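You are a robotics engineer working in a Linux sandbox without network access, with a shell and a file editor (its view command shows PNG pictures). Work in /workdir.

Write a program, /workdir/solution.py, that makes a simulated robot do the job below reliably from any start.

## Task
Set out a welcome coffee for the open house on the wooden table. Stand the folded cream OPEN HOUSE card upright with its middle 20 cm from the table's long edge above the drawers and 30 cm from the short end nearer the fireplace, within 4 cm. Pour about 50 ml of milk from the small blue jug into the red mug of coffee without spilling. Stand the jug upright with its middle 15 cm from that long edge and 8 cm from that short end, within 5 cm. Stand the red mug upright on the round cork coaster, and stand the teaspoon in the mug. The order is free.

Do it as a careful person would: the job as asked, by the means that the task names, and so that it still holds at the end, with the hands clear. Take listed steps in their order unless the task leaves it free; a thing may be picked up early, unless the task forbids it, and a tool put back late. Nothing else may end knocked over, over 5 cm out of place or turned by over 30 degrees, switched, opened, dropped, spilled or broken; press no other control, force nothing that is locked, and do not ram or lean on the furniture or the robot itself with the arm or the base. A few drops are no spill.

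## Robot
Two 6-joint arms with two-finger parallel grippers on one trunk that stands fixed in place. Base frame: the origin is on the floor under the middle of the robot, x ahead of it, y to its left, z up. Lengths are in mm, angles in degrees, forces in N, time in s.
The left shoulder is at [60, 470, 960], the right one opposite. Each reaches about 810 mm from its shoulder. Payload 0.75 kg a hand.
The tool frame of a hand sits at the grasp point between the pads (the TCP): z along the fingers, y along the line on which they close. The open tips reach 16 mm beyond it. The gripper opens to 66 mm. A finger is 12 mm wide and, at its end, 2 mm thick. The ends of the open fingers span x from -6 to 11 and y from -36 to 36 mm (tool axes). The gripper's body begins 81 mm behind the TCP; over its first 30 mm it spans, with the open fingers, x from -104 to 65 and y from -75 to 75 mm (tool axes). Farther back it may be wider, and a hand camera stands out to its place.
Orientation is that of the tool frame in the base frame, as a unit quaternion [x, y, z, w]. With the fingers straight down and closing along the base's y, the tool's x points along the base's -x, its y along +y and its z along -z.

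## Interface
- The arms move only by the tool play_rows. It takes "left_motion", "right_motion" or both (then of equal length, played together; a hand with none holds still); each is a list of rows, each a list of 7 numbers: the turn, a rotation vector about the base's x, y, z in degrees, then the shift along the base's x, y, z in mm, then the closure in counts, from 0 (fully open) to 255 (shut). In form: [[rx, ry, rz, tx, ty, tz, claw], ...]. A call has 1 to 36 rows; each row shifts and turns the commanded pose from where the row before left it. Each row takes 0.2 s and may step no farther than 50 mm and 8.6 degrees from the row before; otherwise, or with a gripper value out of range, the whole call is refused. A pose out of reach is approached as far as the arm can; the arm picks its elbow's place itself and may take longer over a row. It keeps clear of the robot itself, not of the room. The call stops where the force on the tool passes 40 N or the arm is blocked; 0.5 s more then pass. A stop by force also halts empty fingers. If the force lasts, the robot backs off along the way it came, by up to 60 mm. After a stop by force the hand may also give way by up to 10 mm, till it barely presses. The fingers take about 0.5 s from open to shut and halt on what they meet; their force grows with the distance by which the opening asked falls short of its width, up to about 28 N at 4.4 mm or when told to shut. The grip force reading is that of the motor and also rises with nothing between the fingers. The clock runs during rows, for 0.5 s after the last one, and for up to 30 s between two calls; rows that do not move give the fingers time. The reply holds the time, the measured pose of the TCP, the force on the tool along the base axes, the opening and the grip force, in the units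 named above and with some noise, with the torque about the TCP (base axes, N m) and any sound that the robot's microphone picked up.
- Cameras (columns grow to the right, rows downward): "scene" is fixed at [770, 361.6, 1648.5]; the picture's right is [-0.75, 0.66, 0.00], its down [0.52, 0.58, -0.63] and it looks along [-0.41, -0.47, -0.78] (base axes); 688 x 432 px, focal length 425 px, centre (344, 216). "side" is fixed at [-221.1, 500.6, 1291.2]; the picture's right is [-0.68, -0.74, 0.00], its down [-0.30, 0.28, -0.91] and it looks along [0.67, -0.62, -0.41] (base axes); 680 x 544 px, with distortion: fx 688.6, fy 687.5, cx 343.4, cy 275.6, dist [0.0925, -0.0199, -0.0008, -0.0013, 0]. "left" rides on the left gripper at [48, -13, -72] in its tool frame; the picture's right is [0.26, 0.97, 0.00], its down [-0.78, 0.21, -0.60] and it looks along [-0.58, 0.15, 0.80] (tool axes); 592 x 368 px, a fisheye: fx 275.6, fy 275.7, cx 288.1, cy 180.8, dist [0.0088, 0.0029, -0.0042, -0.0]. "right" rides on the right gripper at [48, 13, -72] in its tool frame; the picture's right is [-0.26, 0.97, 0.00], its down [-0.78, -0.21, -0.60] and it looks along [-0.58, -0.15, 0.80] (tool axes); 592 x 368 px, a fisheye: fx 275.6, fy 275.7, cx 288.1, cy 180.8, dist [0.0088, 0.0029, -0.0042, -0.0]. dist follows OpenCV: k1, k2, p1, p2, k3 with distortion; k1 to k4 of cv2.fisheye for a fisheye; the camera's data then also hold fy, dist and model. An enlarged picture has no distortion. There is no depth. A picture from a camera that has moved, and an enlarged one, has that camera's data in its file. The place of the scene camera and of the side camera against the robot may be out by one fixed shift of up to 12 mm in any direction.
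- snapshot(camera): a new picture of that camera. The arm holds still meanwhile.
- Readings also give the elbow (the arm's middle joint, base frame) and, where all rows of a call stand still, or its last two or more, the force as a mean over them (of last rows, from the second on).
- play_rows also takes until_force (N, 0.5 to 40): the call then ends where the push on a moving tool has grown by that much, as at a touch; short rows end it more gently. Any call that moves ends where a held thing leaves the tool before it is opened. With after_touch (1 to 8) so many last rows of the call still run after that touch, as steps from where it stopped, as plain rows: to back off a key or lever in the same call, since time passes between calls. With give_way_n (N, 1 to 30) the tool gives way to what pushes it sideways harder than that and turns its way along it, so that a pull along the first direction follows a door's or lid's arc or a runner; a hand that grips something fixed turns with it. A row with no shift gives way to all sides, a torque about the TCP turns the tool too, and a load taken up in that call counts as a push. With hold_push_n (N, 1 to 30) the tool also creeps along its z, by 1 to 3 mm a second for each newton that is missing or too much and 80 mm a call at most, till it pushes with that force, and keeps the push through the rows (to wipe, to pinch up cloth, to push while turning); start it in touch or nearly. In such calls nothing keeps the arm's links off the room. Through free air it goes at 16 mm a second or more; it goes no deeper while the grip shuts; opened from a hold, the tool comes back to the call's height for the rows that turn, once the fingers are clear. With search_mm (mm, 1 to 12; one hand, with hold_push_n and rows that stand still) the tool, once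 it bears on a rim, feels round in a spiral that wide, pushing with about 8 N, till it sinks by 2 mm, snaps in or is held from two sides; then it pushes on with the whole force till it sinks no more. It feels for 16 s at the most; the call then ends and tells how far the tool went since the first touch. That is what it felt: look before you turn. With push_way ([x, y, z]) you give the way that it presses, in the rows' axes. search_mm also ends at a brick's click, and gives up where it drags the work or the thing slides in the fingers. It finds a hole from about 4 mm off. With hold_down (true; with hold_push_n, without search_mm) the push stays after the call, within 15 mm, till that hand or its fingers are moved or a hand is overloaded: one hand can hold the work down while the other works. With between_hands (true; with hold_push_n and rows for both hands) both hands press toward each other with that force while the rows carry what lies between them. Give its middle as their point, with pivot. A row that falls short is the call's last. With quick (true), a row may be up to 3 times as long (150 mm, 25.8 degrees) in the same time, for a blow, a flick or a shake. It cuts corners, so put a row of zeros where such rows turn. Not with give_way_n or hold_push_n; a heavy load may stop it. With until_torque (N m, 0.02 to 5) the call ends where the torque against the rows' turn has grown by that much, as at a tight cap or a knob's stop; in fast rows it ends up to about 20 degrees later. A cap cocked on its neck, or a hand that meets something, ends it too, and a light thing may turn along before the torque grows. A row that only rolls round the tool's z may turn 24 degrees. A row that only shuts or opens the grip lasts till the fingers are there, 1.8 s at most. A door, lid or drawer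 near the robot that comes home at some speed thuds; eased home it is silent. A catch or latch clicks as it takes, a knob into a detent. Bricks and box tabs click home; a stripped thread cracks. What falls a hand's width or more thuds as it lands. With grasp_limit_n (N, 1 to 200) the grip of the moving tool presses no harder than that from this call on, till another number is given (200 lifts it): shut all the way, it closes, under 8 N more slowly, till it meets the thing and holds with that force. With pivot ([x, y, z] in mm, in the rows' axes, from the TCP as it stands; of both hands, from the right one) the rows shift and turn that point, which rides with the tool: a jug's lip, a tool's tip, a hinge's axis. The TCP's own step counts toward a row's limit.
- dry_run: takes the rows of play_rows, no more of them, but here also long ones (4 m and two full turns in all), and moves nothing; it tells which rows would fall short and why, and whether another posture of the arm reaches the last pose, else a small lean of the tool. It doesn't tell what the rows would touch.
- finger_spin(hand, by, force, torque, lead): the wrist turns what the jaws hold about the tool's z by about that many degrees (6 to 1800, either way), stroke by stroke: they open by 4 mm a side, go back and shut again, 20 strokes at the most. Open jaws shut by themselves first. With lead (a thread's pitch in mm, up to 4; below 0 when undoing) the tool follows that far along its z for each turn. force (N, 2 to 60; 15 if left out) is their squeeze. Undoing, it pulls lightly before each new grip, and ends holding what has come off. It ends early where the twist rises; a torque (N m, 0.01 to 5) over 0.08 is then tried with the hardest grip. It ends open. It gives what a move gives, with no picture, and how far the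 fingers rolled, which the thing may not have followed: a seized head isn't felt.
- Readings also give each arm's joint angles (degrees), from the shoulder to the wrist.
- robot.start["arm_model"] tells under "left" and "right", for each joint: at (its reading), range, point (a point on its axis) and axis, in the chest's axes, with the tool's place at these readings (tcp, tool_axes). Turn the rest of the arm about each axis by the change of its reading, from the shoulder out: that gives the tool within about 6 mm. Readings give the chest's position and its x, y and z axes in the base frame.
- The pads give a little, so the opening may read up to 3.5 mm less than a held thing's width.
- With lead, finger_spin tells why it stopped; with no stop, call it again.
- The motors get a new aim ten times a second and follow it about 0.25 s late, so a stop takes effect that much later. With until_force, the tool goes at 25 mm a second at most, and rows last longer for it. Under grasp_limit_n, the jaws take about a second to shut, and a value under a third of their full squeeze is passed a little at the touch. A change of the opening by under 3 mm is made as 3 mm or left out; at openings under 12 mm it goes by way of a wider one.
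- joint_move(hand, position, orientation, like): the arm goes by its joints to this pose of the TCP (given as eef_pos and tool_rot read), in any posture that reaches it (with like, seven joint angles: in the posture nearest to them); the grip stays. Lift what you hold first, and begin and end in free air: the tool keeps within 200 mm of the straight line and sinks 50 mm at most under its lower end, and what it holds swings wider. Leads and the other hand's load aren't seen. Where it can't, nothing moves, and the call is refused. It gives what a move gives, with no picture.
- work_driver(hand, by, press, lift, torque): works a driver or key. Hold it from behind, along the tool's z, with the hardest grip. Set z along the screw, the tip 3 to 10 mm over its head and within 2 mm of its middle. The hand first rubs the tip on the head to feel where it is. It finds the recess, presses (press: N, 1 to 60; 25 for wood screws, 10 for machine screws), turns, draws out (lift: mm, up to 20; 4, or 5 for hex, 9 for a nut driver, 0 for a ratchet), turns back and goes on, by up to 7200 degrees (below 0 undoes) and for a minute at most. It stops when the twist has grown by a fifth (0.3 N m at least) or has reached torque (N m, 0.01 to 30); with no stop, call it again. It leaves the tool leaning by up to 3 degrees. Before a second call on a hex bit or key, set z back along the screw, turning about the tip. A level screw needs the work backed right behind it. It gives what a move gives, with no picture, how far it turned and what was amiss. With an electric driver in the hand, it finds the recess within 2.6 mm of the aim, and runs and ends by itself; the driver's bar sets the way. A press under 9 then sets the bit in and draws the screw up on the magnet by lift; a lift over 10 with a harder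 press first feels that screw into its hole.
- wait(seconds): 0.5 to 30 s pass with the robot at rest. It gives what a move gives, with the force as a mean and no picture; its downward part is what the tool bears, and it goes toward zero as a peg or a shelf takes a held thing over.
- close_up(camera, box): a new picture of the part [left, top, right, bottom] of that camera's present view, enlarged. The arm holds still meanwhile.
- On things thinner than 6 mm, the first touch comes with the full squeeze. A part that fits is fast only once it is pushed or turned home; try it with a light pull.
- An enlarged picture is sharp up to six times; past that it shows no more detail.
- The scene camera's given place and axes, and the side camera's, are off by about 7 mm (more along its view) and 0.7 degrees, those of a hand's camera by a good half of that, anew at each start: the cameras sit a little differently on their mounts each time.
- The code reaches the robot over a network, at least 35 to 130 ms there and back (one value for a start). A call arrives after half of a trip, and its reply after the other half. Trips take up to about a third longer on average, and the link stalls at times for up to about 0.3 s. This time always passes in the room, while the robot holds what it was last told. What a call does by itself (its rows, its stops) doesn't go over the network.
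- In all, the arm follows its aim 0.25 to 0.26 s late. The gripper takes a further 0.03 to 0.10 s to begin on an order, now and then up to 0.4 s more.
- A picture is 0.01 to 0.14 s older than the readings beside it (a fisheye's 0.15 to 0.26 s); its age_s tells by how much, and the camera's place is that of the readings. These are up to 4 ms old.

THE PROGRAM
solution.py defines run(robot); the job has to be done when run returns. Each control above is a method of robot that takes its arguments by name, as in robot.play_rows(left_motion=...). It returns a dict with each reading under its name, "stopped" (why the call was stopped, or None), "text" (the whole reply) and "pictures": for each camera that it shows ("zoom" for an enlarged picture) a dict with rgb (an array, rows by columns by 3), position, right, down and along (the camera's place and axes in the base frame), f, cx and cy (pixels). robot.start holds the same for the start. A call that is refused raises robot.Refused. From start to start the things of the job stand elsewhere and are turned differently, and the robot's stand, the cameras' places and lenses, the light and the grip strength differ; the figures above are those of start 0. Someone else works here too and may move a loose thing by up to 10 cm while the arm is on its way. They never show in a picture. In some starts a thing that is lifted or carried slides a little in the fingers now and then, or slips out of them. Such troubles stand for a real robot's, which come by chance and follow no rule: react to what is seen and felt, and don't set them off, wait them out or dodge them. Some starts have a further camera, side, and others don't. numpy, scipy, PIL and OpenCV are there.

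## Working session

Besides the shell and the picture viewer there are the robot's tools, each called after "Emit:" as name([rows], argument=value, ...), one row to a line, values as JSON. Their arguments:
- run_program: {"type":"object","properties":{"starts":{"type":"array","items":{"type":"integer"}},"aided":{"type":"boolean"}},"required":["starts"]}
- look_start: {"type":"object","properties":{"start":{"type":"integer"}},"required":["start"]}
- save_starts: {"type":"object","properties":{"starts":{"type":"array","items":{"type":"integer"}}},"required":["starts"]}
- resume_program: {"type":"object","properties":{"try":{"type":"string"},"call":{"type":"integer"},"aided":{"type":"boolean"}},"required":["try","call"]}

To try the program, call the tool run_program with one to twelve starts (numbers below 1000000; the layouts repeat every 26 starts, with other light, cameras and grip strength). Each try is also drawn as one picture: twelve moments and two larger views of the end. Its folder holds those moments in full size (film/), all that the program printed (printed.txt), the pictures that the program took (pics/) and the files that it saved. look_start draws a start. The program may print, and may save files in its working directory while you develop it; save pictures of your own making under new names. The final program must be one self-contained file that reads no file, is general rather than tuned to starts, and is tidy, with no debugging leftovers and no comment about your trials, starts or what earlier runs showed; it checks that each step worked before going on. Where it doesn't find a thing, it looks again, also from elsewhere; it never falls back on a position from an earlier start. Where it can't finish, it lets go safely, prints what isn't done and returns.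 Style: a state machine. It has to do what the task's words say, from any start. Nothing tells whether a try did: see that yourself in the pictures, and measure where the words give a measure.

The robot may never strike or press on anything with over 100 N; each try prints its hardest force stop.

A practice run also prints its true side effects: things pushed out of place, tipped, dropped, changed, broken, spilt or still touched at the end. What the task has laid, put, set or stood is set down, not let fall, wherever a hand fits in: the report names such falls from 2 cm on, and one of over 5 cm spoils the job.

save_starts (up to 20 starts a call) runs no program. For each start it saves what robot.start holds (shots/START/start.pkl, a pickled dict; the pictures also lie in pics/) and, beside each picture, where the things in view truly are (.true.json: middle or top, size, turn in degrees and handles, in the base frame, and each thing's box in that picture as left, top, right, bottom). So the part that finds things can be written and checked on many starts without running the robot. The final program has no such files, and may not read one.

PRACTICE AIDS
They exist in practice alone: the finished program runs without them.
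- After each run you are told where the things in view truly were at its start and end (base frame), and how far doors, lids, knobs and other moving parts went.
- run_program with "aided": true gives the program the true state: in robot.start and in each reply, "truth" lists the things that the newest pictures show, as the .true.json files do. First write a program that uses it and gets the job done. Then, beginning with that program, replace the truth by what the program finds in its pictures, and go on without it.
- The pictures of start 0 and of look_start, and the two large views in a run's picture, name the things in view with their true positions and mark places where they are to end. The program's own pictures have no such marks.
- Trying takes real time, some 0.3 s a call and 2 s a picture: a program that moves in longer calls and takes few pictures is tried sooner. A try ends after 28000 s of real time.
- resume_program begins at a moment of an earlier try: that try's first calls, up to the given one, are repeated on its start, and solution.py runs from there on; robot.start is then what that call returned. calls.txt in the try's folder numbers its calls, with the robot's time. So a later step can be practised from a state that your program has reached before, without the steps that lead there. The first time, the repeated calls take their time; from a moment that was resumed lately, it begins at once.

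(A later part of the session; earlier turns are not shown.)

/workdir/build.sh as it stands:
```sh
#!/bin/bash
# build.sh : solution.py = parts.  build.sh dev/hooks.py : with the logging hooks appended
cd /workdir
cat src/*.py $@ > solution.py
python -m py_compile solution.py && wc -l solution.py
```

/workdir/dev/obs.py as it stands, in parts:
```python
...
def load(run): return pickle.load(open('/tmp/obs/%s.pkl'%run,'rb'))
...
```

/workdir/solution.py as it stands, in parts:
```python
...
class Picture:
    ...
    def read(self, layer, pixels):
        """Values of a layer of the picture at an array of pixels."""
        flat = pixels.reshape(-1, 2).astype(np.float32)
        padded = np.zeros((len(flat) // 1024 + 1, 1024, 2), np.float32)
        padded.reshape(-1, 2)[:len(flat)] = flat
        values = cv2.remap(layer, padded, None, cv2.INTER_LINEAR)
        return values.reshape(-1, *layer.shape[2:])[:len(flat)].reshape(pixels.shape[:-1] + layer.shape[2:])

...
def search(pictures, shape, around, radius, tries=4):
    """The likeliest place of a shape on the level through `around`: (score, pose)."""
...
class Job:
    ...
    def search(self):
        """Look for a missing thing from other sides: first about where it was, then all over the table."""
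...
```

Emit:
run_program(starts=[572], aided=true)

```text
start 572: the program ran to its end; ended at 950 s after 811 calls; force stops 0; side effects: none; picture: runs/047_start572/film.png
truly, at the start (base frame, mm): open house sign middle [566.0, -91.0, 788.0], turned 117.0 degrees; milk jug middle [381.0, 126.0, 810.0], turned 45.0 degrees; mug middle [454.0, 41.0, 807.0], turned 135.0 degrees; coaster top [523.0, 127.0, 766.0], turned 45.0 degrees; teaspoon middle [502.0, 233.0, 767.0], turned 135.0 degrees; coffee mug top [467.0, 28.0, 767.0], turned 135.0 degrees
truly, at the end (base frame, mm): open house sign middle [620.0, 46.0, 788.0], turned 121.0 degrees; milk jug middle [419.0, 162.0, 810.0], turned -134.0 degrees; mug middle [540.0, 122.0, 813.0], turned -14.0 degrees; coaster top [524.0, 127.0, 766.0], turned 45.0 degrees; teaspoon middle [518.0, 137.0, 831.0], turned -62.0 degrees; coffee mug top [523.0, 127.0, 773.0], turned -14.0 degrees
truly, parts that move: clipboard clip turns from -6 (shut) to 28 (open) degrees: -4.5 at the start, -4.5 to -4.5 on the way, -4.5 at the end; left table drawer slides from 0 (shut) to 330 (open) mm: 0 at the start, 0 to 0 on the way, 0 at the end; ink pad lid turns from 0 (shut) to 178 (open) degrees: 178 at the start, 178 to 178 on the way, 178 at the end; red zero key slides from 0 (shut) to 6 (open) mm: -0 at the start, -0 to -0 on the way, -0 at the end; count key slides from 0 (shut) to 6 (open) mm: -0 at the start, -0 to -0 on the way, -0 at the end; tens wheel turns from -10 (shut) to 334 (open) degrees: -0 at the start, -0 to -0 on the way, -0 at the end; ones wheel turns from -10 (shut) to 334 (open) degrees: -0 at the start, -0 to -0 on the way, -0 at the end
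carry: the left arm was stopped: stopped in row 9 (left hand): the held thing left the tool; the commanded pose is now the measured one
carry: there is no way on for the jug
carry: there is no way on for the jug
the jug has slid in the fingers
The coffee is set out (53 ml of milk poured)
```

```bash
cd /workdir && cp /tmp/solution_046.py solution.py; grep "errand\|TROUBLE\|REPLY" runs/047_start572/log.txt | cut -c1-200; awk '/post_lookout/{f=1} f' runs/047_start572/log.txt | grep -v "  fit \|fingers" | sed 's/car(.*coa([^)]*)//' | cut -c1-230 | sed -n 1,70p
```

```text
[ 78   152]   errand spoon left aim hand lean 0 at [89.9  0.  16. ] leeway 11 move 26 0 s
[137   246]   errand mug left aside_aim hand lean 15 at [27.3 25.4 88.6] leeway 18 move 436 11 s
[201   322]   errand card left aim hand lean 58 at [39.9  0.  45.2] leeway 9 move 104 11 s
[238   374] REPLY play_rows stopped in row 9 (left hand): the held thing left the tool; the commanded pose is now the measured one [] 
[238   374] TROUBLE the left arm was stopped: stopped in row 9 (left hand): the held thing left the tool; the commanded pose is now the measured one
[248   386]   errand card left aim hand lean 50 at [38.2  0.  46.7] leeway 10 move 8 0 s
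[327   465]   errand mug left aim hand lean 15 at [-22.5 -29.4  90.3] leeway 25 move 23 2 s
[406   552]   errand jug left aim hand lean 10 at [ 19.  -21.4  89.2] leeway 23 move 24 3 s
[445   589] TROUBLE there is no way on for the jug
[451   592] TROUBLE there is no way on for the jug
[499   637]   errand jug left aim hand lean 10 at [ 19.  -21.4  89.2] leeway 31 move 24 2 s
[572   728]   errand jug left aim hand lean 10 at [ 19.  -21.4  89.2] leeway 30 move 24 3 s
[406   552] == post_lookout jug cpu 86
[411   562]   obs r   jug(4 2 -1) mug(5 1 -1) hand [-0.1 -0.1  0.1  0.4  1.   0.3]  
[414   562]   level 61.33 in 35.0..78.0 62.0:0.39 61.8:0.72 61.8:0.56 tilt 0.0
[414   562] == approach jug cpu 87
[420   569]   obs l   jug(4 2 -1) mug(5 1 -1) hand [-0.1  0.3  0.1  0.3 -0.8  1. ]  
[423   574]   go 3 calls, off [ 0.1 -0.   0.3 -0.5  0.1  0.4] lead [-0.5 -3.   0.3 -1.1]
[427   574]   obs l   jug(4 2 -1) mug(5 1 -1) hand [-0.2  0.1 -0.1  0.3  0.   0.8]  
[429   578]   go 2 calls, off [ 0.3  0.3  0.1 -0.6 -0.5  0.2] lead [-0.8 -3.   0.9 -1.1]
[433   579]   obs l   jug(4 2 -1) mug(5 1 -1) hand [-0.1  0.2 -0.   0.7  0.2  0.2]  
[433   579] == grasp jug cpu 88
[434   581] == lift jug cpu 88
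[439   587]   go 5 calls, off [ 0.  -0.  -0.1  0.7 -0.5  0.8] lead [-0.9 -3.5  0.5 -0.7]
[445   589]   obs lr   mug(5 1 -1) hand [-0.2  0.2  0.1  0.1 -0.4  1. ] [-0.  -0.1  0.1  0.4  0.4 -0.9]  HELD jug slid [ 1.8  1.6  1.2  3.3 -2.6 -1.3] lean 4.9 low 21.7 w 4.7 tips 2.0 
[445   589] == carry jug cpu 89
[445   589] TROUBLE there is no way on for the jug
[445   589] == recover jug cpu 89
[451   592]   obs lr   mug(5 1 -1) hand [-0.2  0.2  0.1  0.  -0.3  1.1] [-0.1 -0.   0.1  0.3  0.4 -0.6]  HELD jug slid [ 0.1  0.  -0.   0.1 -0.1 -0.1] lean 5.1 low 22.6 w 4.7 tips 2.1 
[451   592] == carry jug cpu 89
[451   592] TROUBLE there is no way on for the jug
[451   592] == recover jug cpu 90
[457   595]   obs lr   mug(5 1 -1) hand [-0.2  0.3  0.1  0.3 -0.7  1.4] [-0.1 -0.   0.1  0.4  0.5 -0.7]  HELD jug slid [ 0.1 -0.   0.   0.  -0.1  0. ] lean 4.9 low 22.7 w 4.7 tips 2.0 
[457   595] == carry jug cpu 90
[461   601]   go 4 calls, off [-0.3  0.1 -0.1 -1.3 -0.1 -1.1] lead [-0.8 -3.6 -0.1 -0.5]
[467   603]   obs lr   mug(5 1 -1) hand [-0.2  0.3  0.   0.4 -0.1  1.2] [-0.1 -0.   0.1  0.3  0.3 -0.9]  HELD jug slid [ 0.  -0.1  0.1 -0.  -0.  -0.1] lean 2.7 low 20.8 w 4.7 tips 2.1 
[470   607]   go 3 calls, off [-0.1  0.   0.  -1.6 -0.4  0.3] lead [-0.8 -3.7  0.4 -0.5]
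[476   609]   obs lr   mug(5 1 -1) hand [-0.1  0.4  0.1  0.  -0.7  1.3] [-0.  -0.   0.   0.3  0.8 -0.5]  HELD jug slid [-0.1  0.2  0.   0.2 -0.   0.2] lean 0.2 low 18.5 w 4.7 tips 2.0 
[476   609] == lower jug cpu 91
[480   615]   go 4 calls, off [-0.3 -0.2 -0.2  0.8 -0.1 -0.9] lead [-0.8 -3.7  0.2 -0.4]
[482   617]   go 2 calls, off [ 0.3 -0.  -0.1 -0.5  0.1 -0.5] lead [-0.8 -3.7  0.3 -0.4]
[483   619]   go 1 calls, off [-0.1  0.2  0.1  0.6  0.2  1.6] lead [-0.8 -3.7  0.3 -0.4]
[489   621]   obs lr   mug(5 1 -1) hand [-0.   0.4  0.   0.2 -0.2  0.6] [-0.1 -0.  -0.   0.   0.3 -0.6]  HELD jug slid [ 0.   0.   0.1  0.1 -0.1  0.3] lean 0.4 low 0.4 w 4.7 tips 1.7 
[489   621] == release jug cpu 92
[489   621] == withdraw jug cpu 92
[491   626]   go 1 calls, off [-0.6 -0.3 -0.2 -0.5 -0.2  6.6] lead [-0.8 -2.8  0.3 -0.5]
[495   627]   obs l   jug(5 2 -1) mug(5 1 -1) hand [ 0.   0.3  0.  -0.  -0.5  0.7]  
[495   627] == inspect jug cpu 92
[499   637]   obs    jug(5 2 -1) mug(5 1 -1) hand  
[499   637] == choose  cpu 92
[499   637]   errand jug left aim hand lean 10 at [ 19.  -21.4  89.2] leeway 31 move 24 2 s
[499   637] == post_lookout jug cpu 95
[505   652]   obs r   jug(5 2 -1) mug(5 1 -1) hand [ 0.1  0.2 -0.   0.4  0.6  0.2]  
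[508   652]   level 61.26 in 59.8..67.3 61.5:0.56 61.8:0.70 61.8:0.56 tilt 0.0
[508   652] == approach jug cpu 97
[514   660]   obs l   jug(5 2 -1) mug(5 1 -1) hand [ 0.   0.2  0.  -0.1  0.1  0.7]  
[517   664]   go 3 calls, off [-0.1 -0.1 -0.   0.6  0.3  0.2] lead [-0.4 -2.8  0.3 -0.6]
[521   665]   obs l   jug(5 2 -1) mug(5 1 -1) hand [ 0.   0.3  0.  -0.  -0.2  1.2]  
[523   669]   go 2 calls, off [ 0.   0.2  0.2  0.4  0.  -0.8] lead [-0.6 -2.8  0.5 -0.6]
[527   670]   obs l   jug(5 2 -1) mug(5 1 -1) hand [ 0.   0.3 -0.   0.3  0.1  0.9]  
[527   670] == grasp jug cpu 98
[528   672] == lift jug cpu 98
[531   676]   go 3 calls, off [ 0.1  0.2  0.1 -0.4  0.  -1. ] lead [-0.6 -3.6  0.5 -0.6]
[537   678]   obs lr   mug(5 1 -1) hand [ 0.1  0.3  0.1 -0.3 -0.1  0.7] [ 0.1  0.2  0.2  0.7 -0.   0.3]  HELD jug slid [ 1.4  1.   2.2  3.  -1.3  0.3] lean 4.7 low 19.8 w 4.3 tips 1.6 
[537   678] == carry jug cpu 98
[548   699]   go 11 calls, off [-0.  -0.4  0.   0.8  1.1  1.1] lead [ 0.2 -3.4  0.6 -0.4]
[554   701]   obs lr   mug(5 1 -1) hand [-1.   0.2  0.1 -0.2 -1.3  1.2] [ 0.1  0.1  0.  -0.   0.3  0.5]  HELD jug slid [-6.3  7.2 -0.2 10.5  9.3 21.2] lean 12.9 low 0.7 w 3.7 tips 16.0 
[554   701] == carry jug cpu 99
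[554   701] == put_down jug cpu 99
[555   707]   go 1 calls, off [-0.3 -0.  -0.   0.4  0.1  2.9] lead [ 0.2 -3.4  0.6 -0.4]
[561   709]   obs lr   mug(5 1 -1) hand [-0.3  0.1  0.1 -0.4 -0.8 -0.2] [ 0.2  0.1 -0.1 -0.4  0.5  0.6]  HELD jug slid [-2.   1.1  0.1  1.1  2.5  1.8] lean 1.1 low 0.0 w 3.4 tips 16.9 
[561   709] == release jug cpu 100
[561   709] == withdraw jug cpu 100
[563   713]   go 1 calls, off [-0.  -0.5  0.6  2.2  1.5  3.1] lead [ 0.2 -3.1  0.6 -0.3]
[567   714]   obs l   jug(4 3 -0) mug(5 1 -1) hand [-0.   0.1 -0.2  0.6 -0.7 -0.5]  
[567   714] == inspect jug cpu 100
[572   728]   obs    jug(4 3 -1) mug(5 1 -1) hand  
[572   728] == choose  cpu 101
[572   728]   errand jug left aim hand lean 10 at [ 19.  -21.4  89.2] leeway 30 move 24 3 s
[572   728] == post_lookout jug cpu 103
[577   738]   obs r   jug(4 3 -0) mug(5 1 -1) hand [-0.  -0.2  0.1  0.2  0.7  0.5]  
[580   738]   level 61.27 in 59.8..67.3 61.0:0.70 61.5:0.74 61.8:0.56 tilt 0.0
```

```bash
cd /workdir && python - <<'EOF'
import glob,json,os,numpy as np
np.set_printoptions(precision=0,suppress=True)
for f in sorted(glob.glob('/workdir/runs/046_start572/pics/*_left.json')):
    n=int(os.path.basename(f)[:3])
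    if 270<n<310 or 510<n<530 or 565<n<600 or 650<n<700 or n>740:
        d=json.load(open(f)); print(n,np.array(d['position']),np.round(d['along'],2).tolist())
EOF
awk '$1>=560 && $1<=807 {printf "%s:%s:%s ", $1,int($2),substr($4,1,4)}' runs/046_start572/calls.txt | sed 's/[0-9]*:[0-9]*:clos //g'
```

```text
276 [451.  10. 954.] [-0.27, 0.3, -0.92]
282 [439.   3. 953.] [-0.3, 0.28, -0.91]
289 [430.  -4. 952.] [-0.32, 0.27, -0.91]
300 [431.  -4. 932.] [-0.33, 0.26, -0.91]
306 [ 425.    9. 1005.] [-0.31, 0.25, -0.92]
515 [352.  18. 914.] [0.85, -0.25, -0.47]
521 [430.  69. 918.] [0.75, -0.49, -0.45]
527 [429.  89. 901.] [0.71, -0.52, -0.47]
568 [492.  41. 955.] [-0.23, 0.11, -0.97]
574 [498.  82. 962.] [-0.22, 0.1, -0.97]
581 [506. 123. 966.] [-0.2, 0.09, -0.97]
595 [507. 123. 944.] [-0.21, 0.09, -0.97]
652 [383. 148. 953.] [0.17, -0.44, -0.88]
666 [396.  83. 959.] [0.34, 0.29, -0.9]
676 [482.  20. 955.] [-0.38, 0.36, -0.85]
693 [532. 103. 992.] [-0.65, -0.19, -0.74]
742 [553. 136. 980.] [-0.75, -0.4, -0.53]
755 [556. 144. 975.] [-0.77, -0.44, -0.47]
767 [559. 149. 976.] [-0.78, -0.46, -0.42]
779 [561. 152. 974.] [-0.79, -0.47, -0.4]
791 [562. 153. 974.] [-0.79, -0.47, -0.39]
804 [484.  20. 958.] [-0.39, 0.36, -0.85]
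819 [418.  71. 955.] [-0.42, 0.31, -0.85]
828 [438. 153. 950.] [-0.44, 0.26, -0.86]
842 [438. 152. 929.] [-0.44, 0.27, -0.86]
849 [436. 159. 994.] [-0.43, 0.27, -0.86]
561:750:play 564:759:play 565:760:play 566:760:snap 572:762:play 573:766:play 574:767:play 575:767:snap 578:769:play 579:770:wait 580:771:play 581:772:play 582:773:play 583:773:snap 586:776:play 587:777:wait 588:778:play 589:778:snap 592:780:play 593:781:wait 594:782:play 595:783:play 596:784:play 597:786:play 598:787:play 599:788:play 600:789:play 601:790:play 602:792:play 603:793:play 604:795:wait 605:796:play 606:797:play 607:798:play 608:798:snap 609:798:snap 612:807:play 613:808:play 614:809:wait 615:811:play 616:812:play 617:813:play 618:814:play 619:815:play 620:816:play 621:816:snap 622:816:snap 625:825:play 626:826:play 627:827:wait 628:828:play 629:829:play 630:830:play 631:830:snap 632:830:snap 635:838:play 636:840:play 637:841:wait 638:842:play 639:843:play 640:844:play 641:845:play 642:847:play 643:848:play 644:850:wait 645:851:play 646:852:play 647:852:snap 648:852:snap 654:855:play 655:856:wait 656:859:wait 657:860:play 658:861:play 659:861:snap 660:861:snap 666:864:play 667:865:wait 668:868:wait 669:869:play 670:870:play 671:870:snap 672:870:snap 678:873:play 679:874:wait 680:875:play 681:877:wait 682:878:play 683:879:play 684:879:snap 685:879:snap 691:882:play 692:883:wait 693:886:wait 694:887:play 695:888:play 696:888:snap 697:888:snap 703:891:play 704:892:wait 705:894:wait 706:895:play 707:896:play 708:896:snap 709:896:snap 715:899:play 716:900:wait 717:903:wait 718:904:play 719:905:play 720:905:snap 721:905:snap 727:907:play 728:908:wait 729:910:wait 730:911:play 731:912:play 732:912:snap 733:912:snap 739:914:play 740:915:wait 741:918:wait 742:919:play 743:920:play 744:920:snap 745:920:snap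 751:928:play 752:932:play 753:933:wait 754:934:play 755:935:play 756:936:play 757:936:snap 758:936:snap 764:940:play 765:941:wait 766:942:play 767:944:play 768:945:play 769:946:play 770:947:play 771:947:snap 772:947:snap 775:950:play 776:951:wait 777:952:play 778:953:play 779:954:play 780:954:snap 781:954:snap 784:956:play 785:957:wait 786:958:play 787:959:play 788:960:play 789:962:play 790:963:wait 791:965:play 792:966:play 793:967:play 794:967:snap 795:967:snap 798:969:play 799:971:play 800:972:play 801:972:snap 804:977:play 805:982:play 
```

```bash
cd /workdir && ls runs/046_start572/pics | grep png | awk -F_ '$1>=512 && $1<=536' | tr '\n' ' '; awk '$1>=480 && $1<=530 {printf "%s:%s:%s ", $1,$2,substr($4,1,4)}' runs/046_start572/calls.txt; python - <<'EOF'
import glob,json,cv2,numpy as np,os
fs=[f for f in sorted(glob.glob('/workdir/runs/046_start572/pics/*_zoom.png')) if 515<int(os.path.basename(f)[:3])<533]
ims=[]
for f in fs:
    n=int(os.path.basename(f)[:3]); im=cv2.imread(f); s=min(640/im.shape[1],480/im.shape[0]); im=cv2.resize(im,None,fx=s,fy=s); im=np.pad(im,((0,480-im.shape[0]),(0,640-im.shape[1]),(0,0))); cv2.putText(im,'%d'%n,(4,18),0,0.6,(0,255,255),2); ims.append(im)
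cv2.imwrite('/tmp/x.png',np.vstack([np.hstack(ims[0::2]),np.hstack(ims[1::2])]))
EOF
```

```text
515_left.png 516_zoom.png 517_zoom.png 521_left.png 522_zoom.png 523_zoom.png 527_left.png 528_zoom.png 529_zoom.png 533_left.png 534_zoom.png 535_zoom.png 480:675.3:snap 481:675.4:clos 482:675.4:clos 483:677.0:play 484:677.8:join 485:678.7:play 486:678.8:snap 487:678.8:clos 488:678.9:clos 489:680.5:play 490:683.2:play 491:684.2:play 492:684.2:snap 493:684.3:clos 494:684.4:clos 495:688.5:play 496:688.6:clos 497:688.7:clos 498:690.5:play 499:694.5:play 500:695.4:play 501:695.5:snap 502:695.5:clos 503:695.6:clos 504:697.8:play 505:698.8:wait 506:700.0:play 507:701.1:play 508:702.3:play 509:703.5:play 510:704.4:play 511:704.5:snap 512:704.5:clos 513:704.6:clos 514:707.0:play 515:708.0:wait 516:709.1:play 517:710.1:play 518:710.1:snap 519:710.2:clos 520:710.3:clos 521:711.8:play 522:714.0:play 523:715.0:wait 524:716.2:play 525:717.1:play 526:717.2:snap 527:717.3:clos 528:717.3:clos 529:720.0:play 530:721.0:wait 
```

View /tmp/x.png

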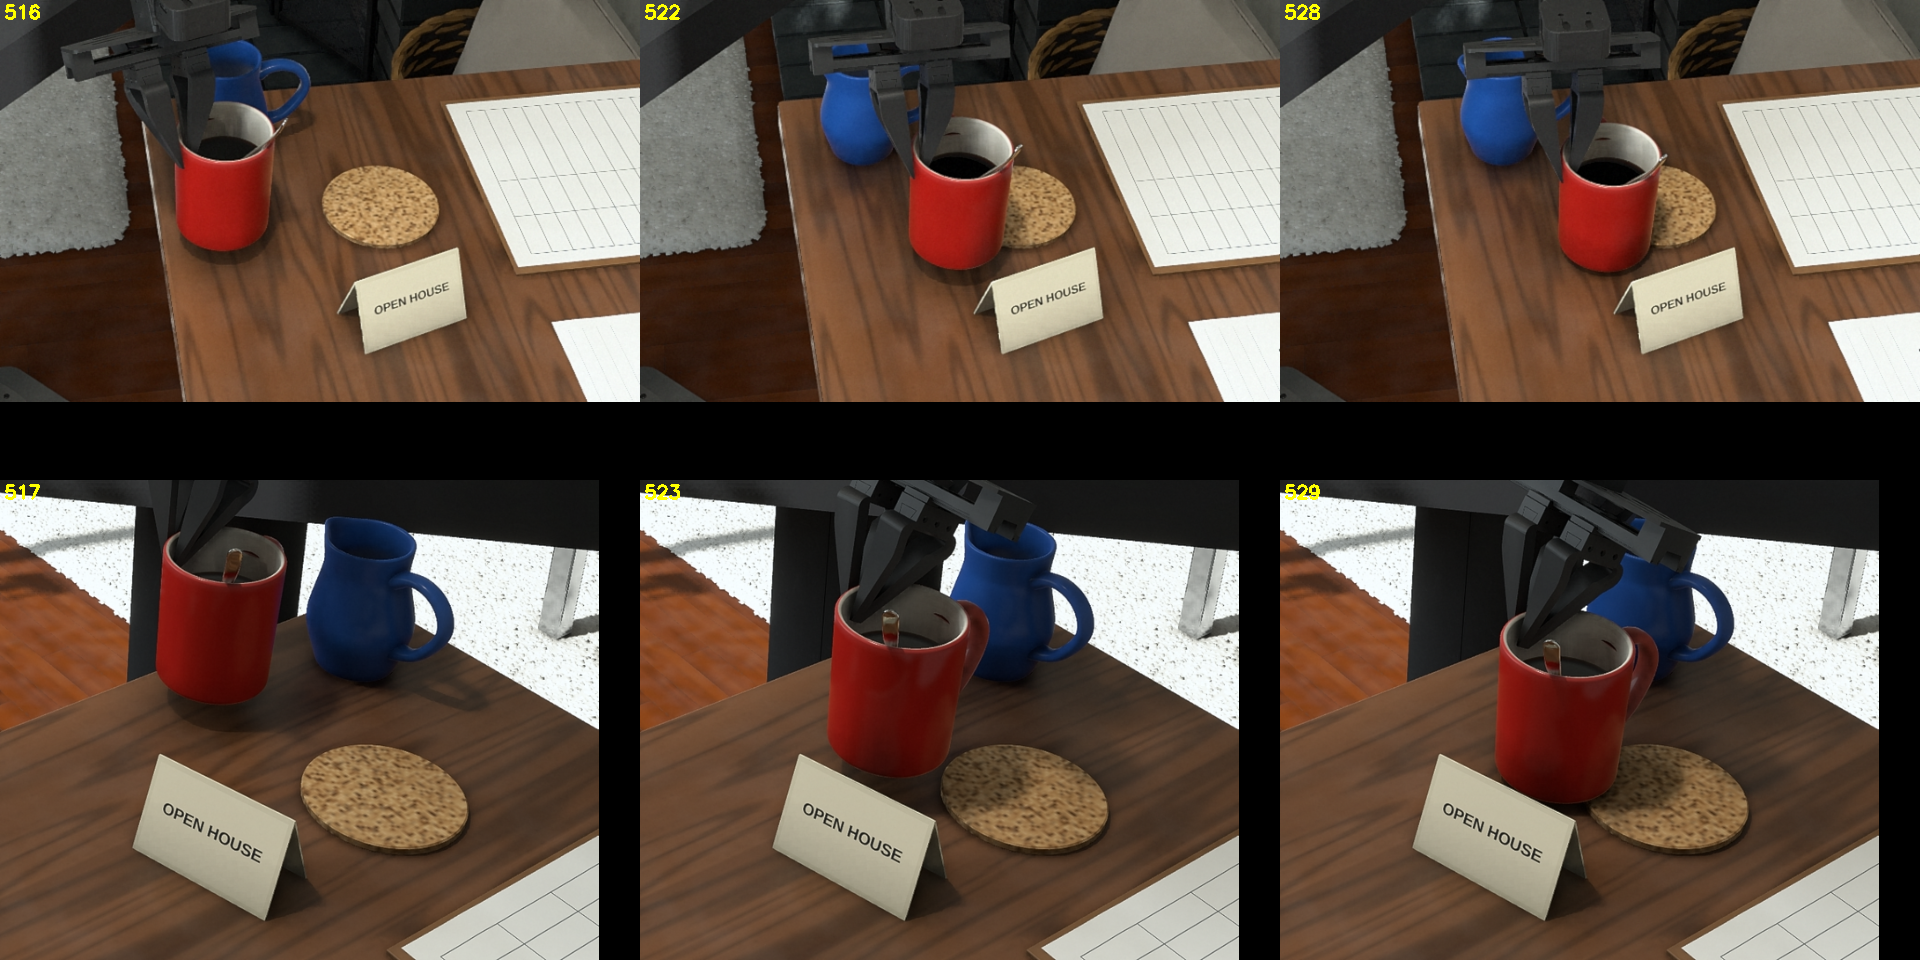

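```bash
cd /workdir && ./build.sh && cmp solution.py /tmp/solution_046.py && python - <<'EOF'
import ast,re,collections
s=open('/workdir/solution.py').read(); t=ast.parse(s)
words=collections.Counter(re.findall(r'[A-Za-z_]\w*',s))
names=set()
for n in ast.walk(t):
    if isinstance(n,(ast.FunctionDef,ast.ClassDef)): names.add(n.name)
    if isinstance(n,ast.Name) and isinstance(n.ctx,ast.Store): names.add(n.id)
    if isinstance(n,ast.Attribute) and isinstance(n.ctx,ast.Store): names.add(n.attr)
    if isinstance(n,ast.alias): names.add((n.asname or n.name))
print('once:',[n for n in names if words[n]==1])
for f in ast.walk(t):
    if isinstance(f,ast.FunctionDef):
        st={n.id for n in ast.walk(f) if isinstance(n,ast.Name) and isinstance(n.ctx,ast.Store)}|{a.arg for a in f.args.args}
        ld={n.id for n in ast.walk(f) if isinstance(n,ast.Name) and isinstance(n.ctx,ast.Load)}
        u=st-ld-{'_','self'}
        if u: print(f.name,f.lineno,u)
print([l for l in s.splitlines() if re.search(r'open\(|truth|pickle|imwrite|start \d|trial run|debug|TODO',l)])
EOF
sed -n 1,16p solution.py; grep -n "print(" solution.py | cut -c1-150
```

```text
2493 solution.py
once: []
[]
"""Set out a welcome coffee: card, mug on its coaster, milk, jug and teaspoon."""

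import collections
import contextlib
import functools
import itertools
import math

import cv2
import numpy as np
from scipy.interpolate import CubicSpline
from scipy.linalg import block_diag
from scipy.optimize import linprog
from scipy.spatial.distance import cdist
from scipy.spatial.transform import Rotation

1979:                print(f"{state.__name__}: {trouble}")
2208:            print(f"the {name} is not to be found")
2246:            print("the table's corner is not to be found")
2265:            print("no way is found to move the", " or the ".join(waiting))
2312:                print("things are not where they were")
2417:        print(f"the {self.errand.name} has slid in the fingers")
2489:        print(f"{outcome} ({self.milk.poured:.0f} ml of milk poured)")
```

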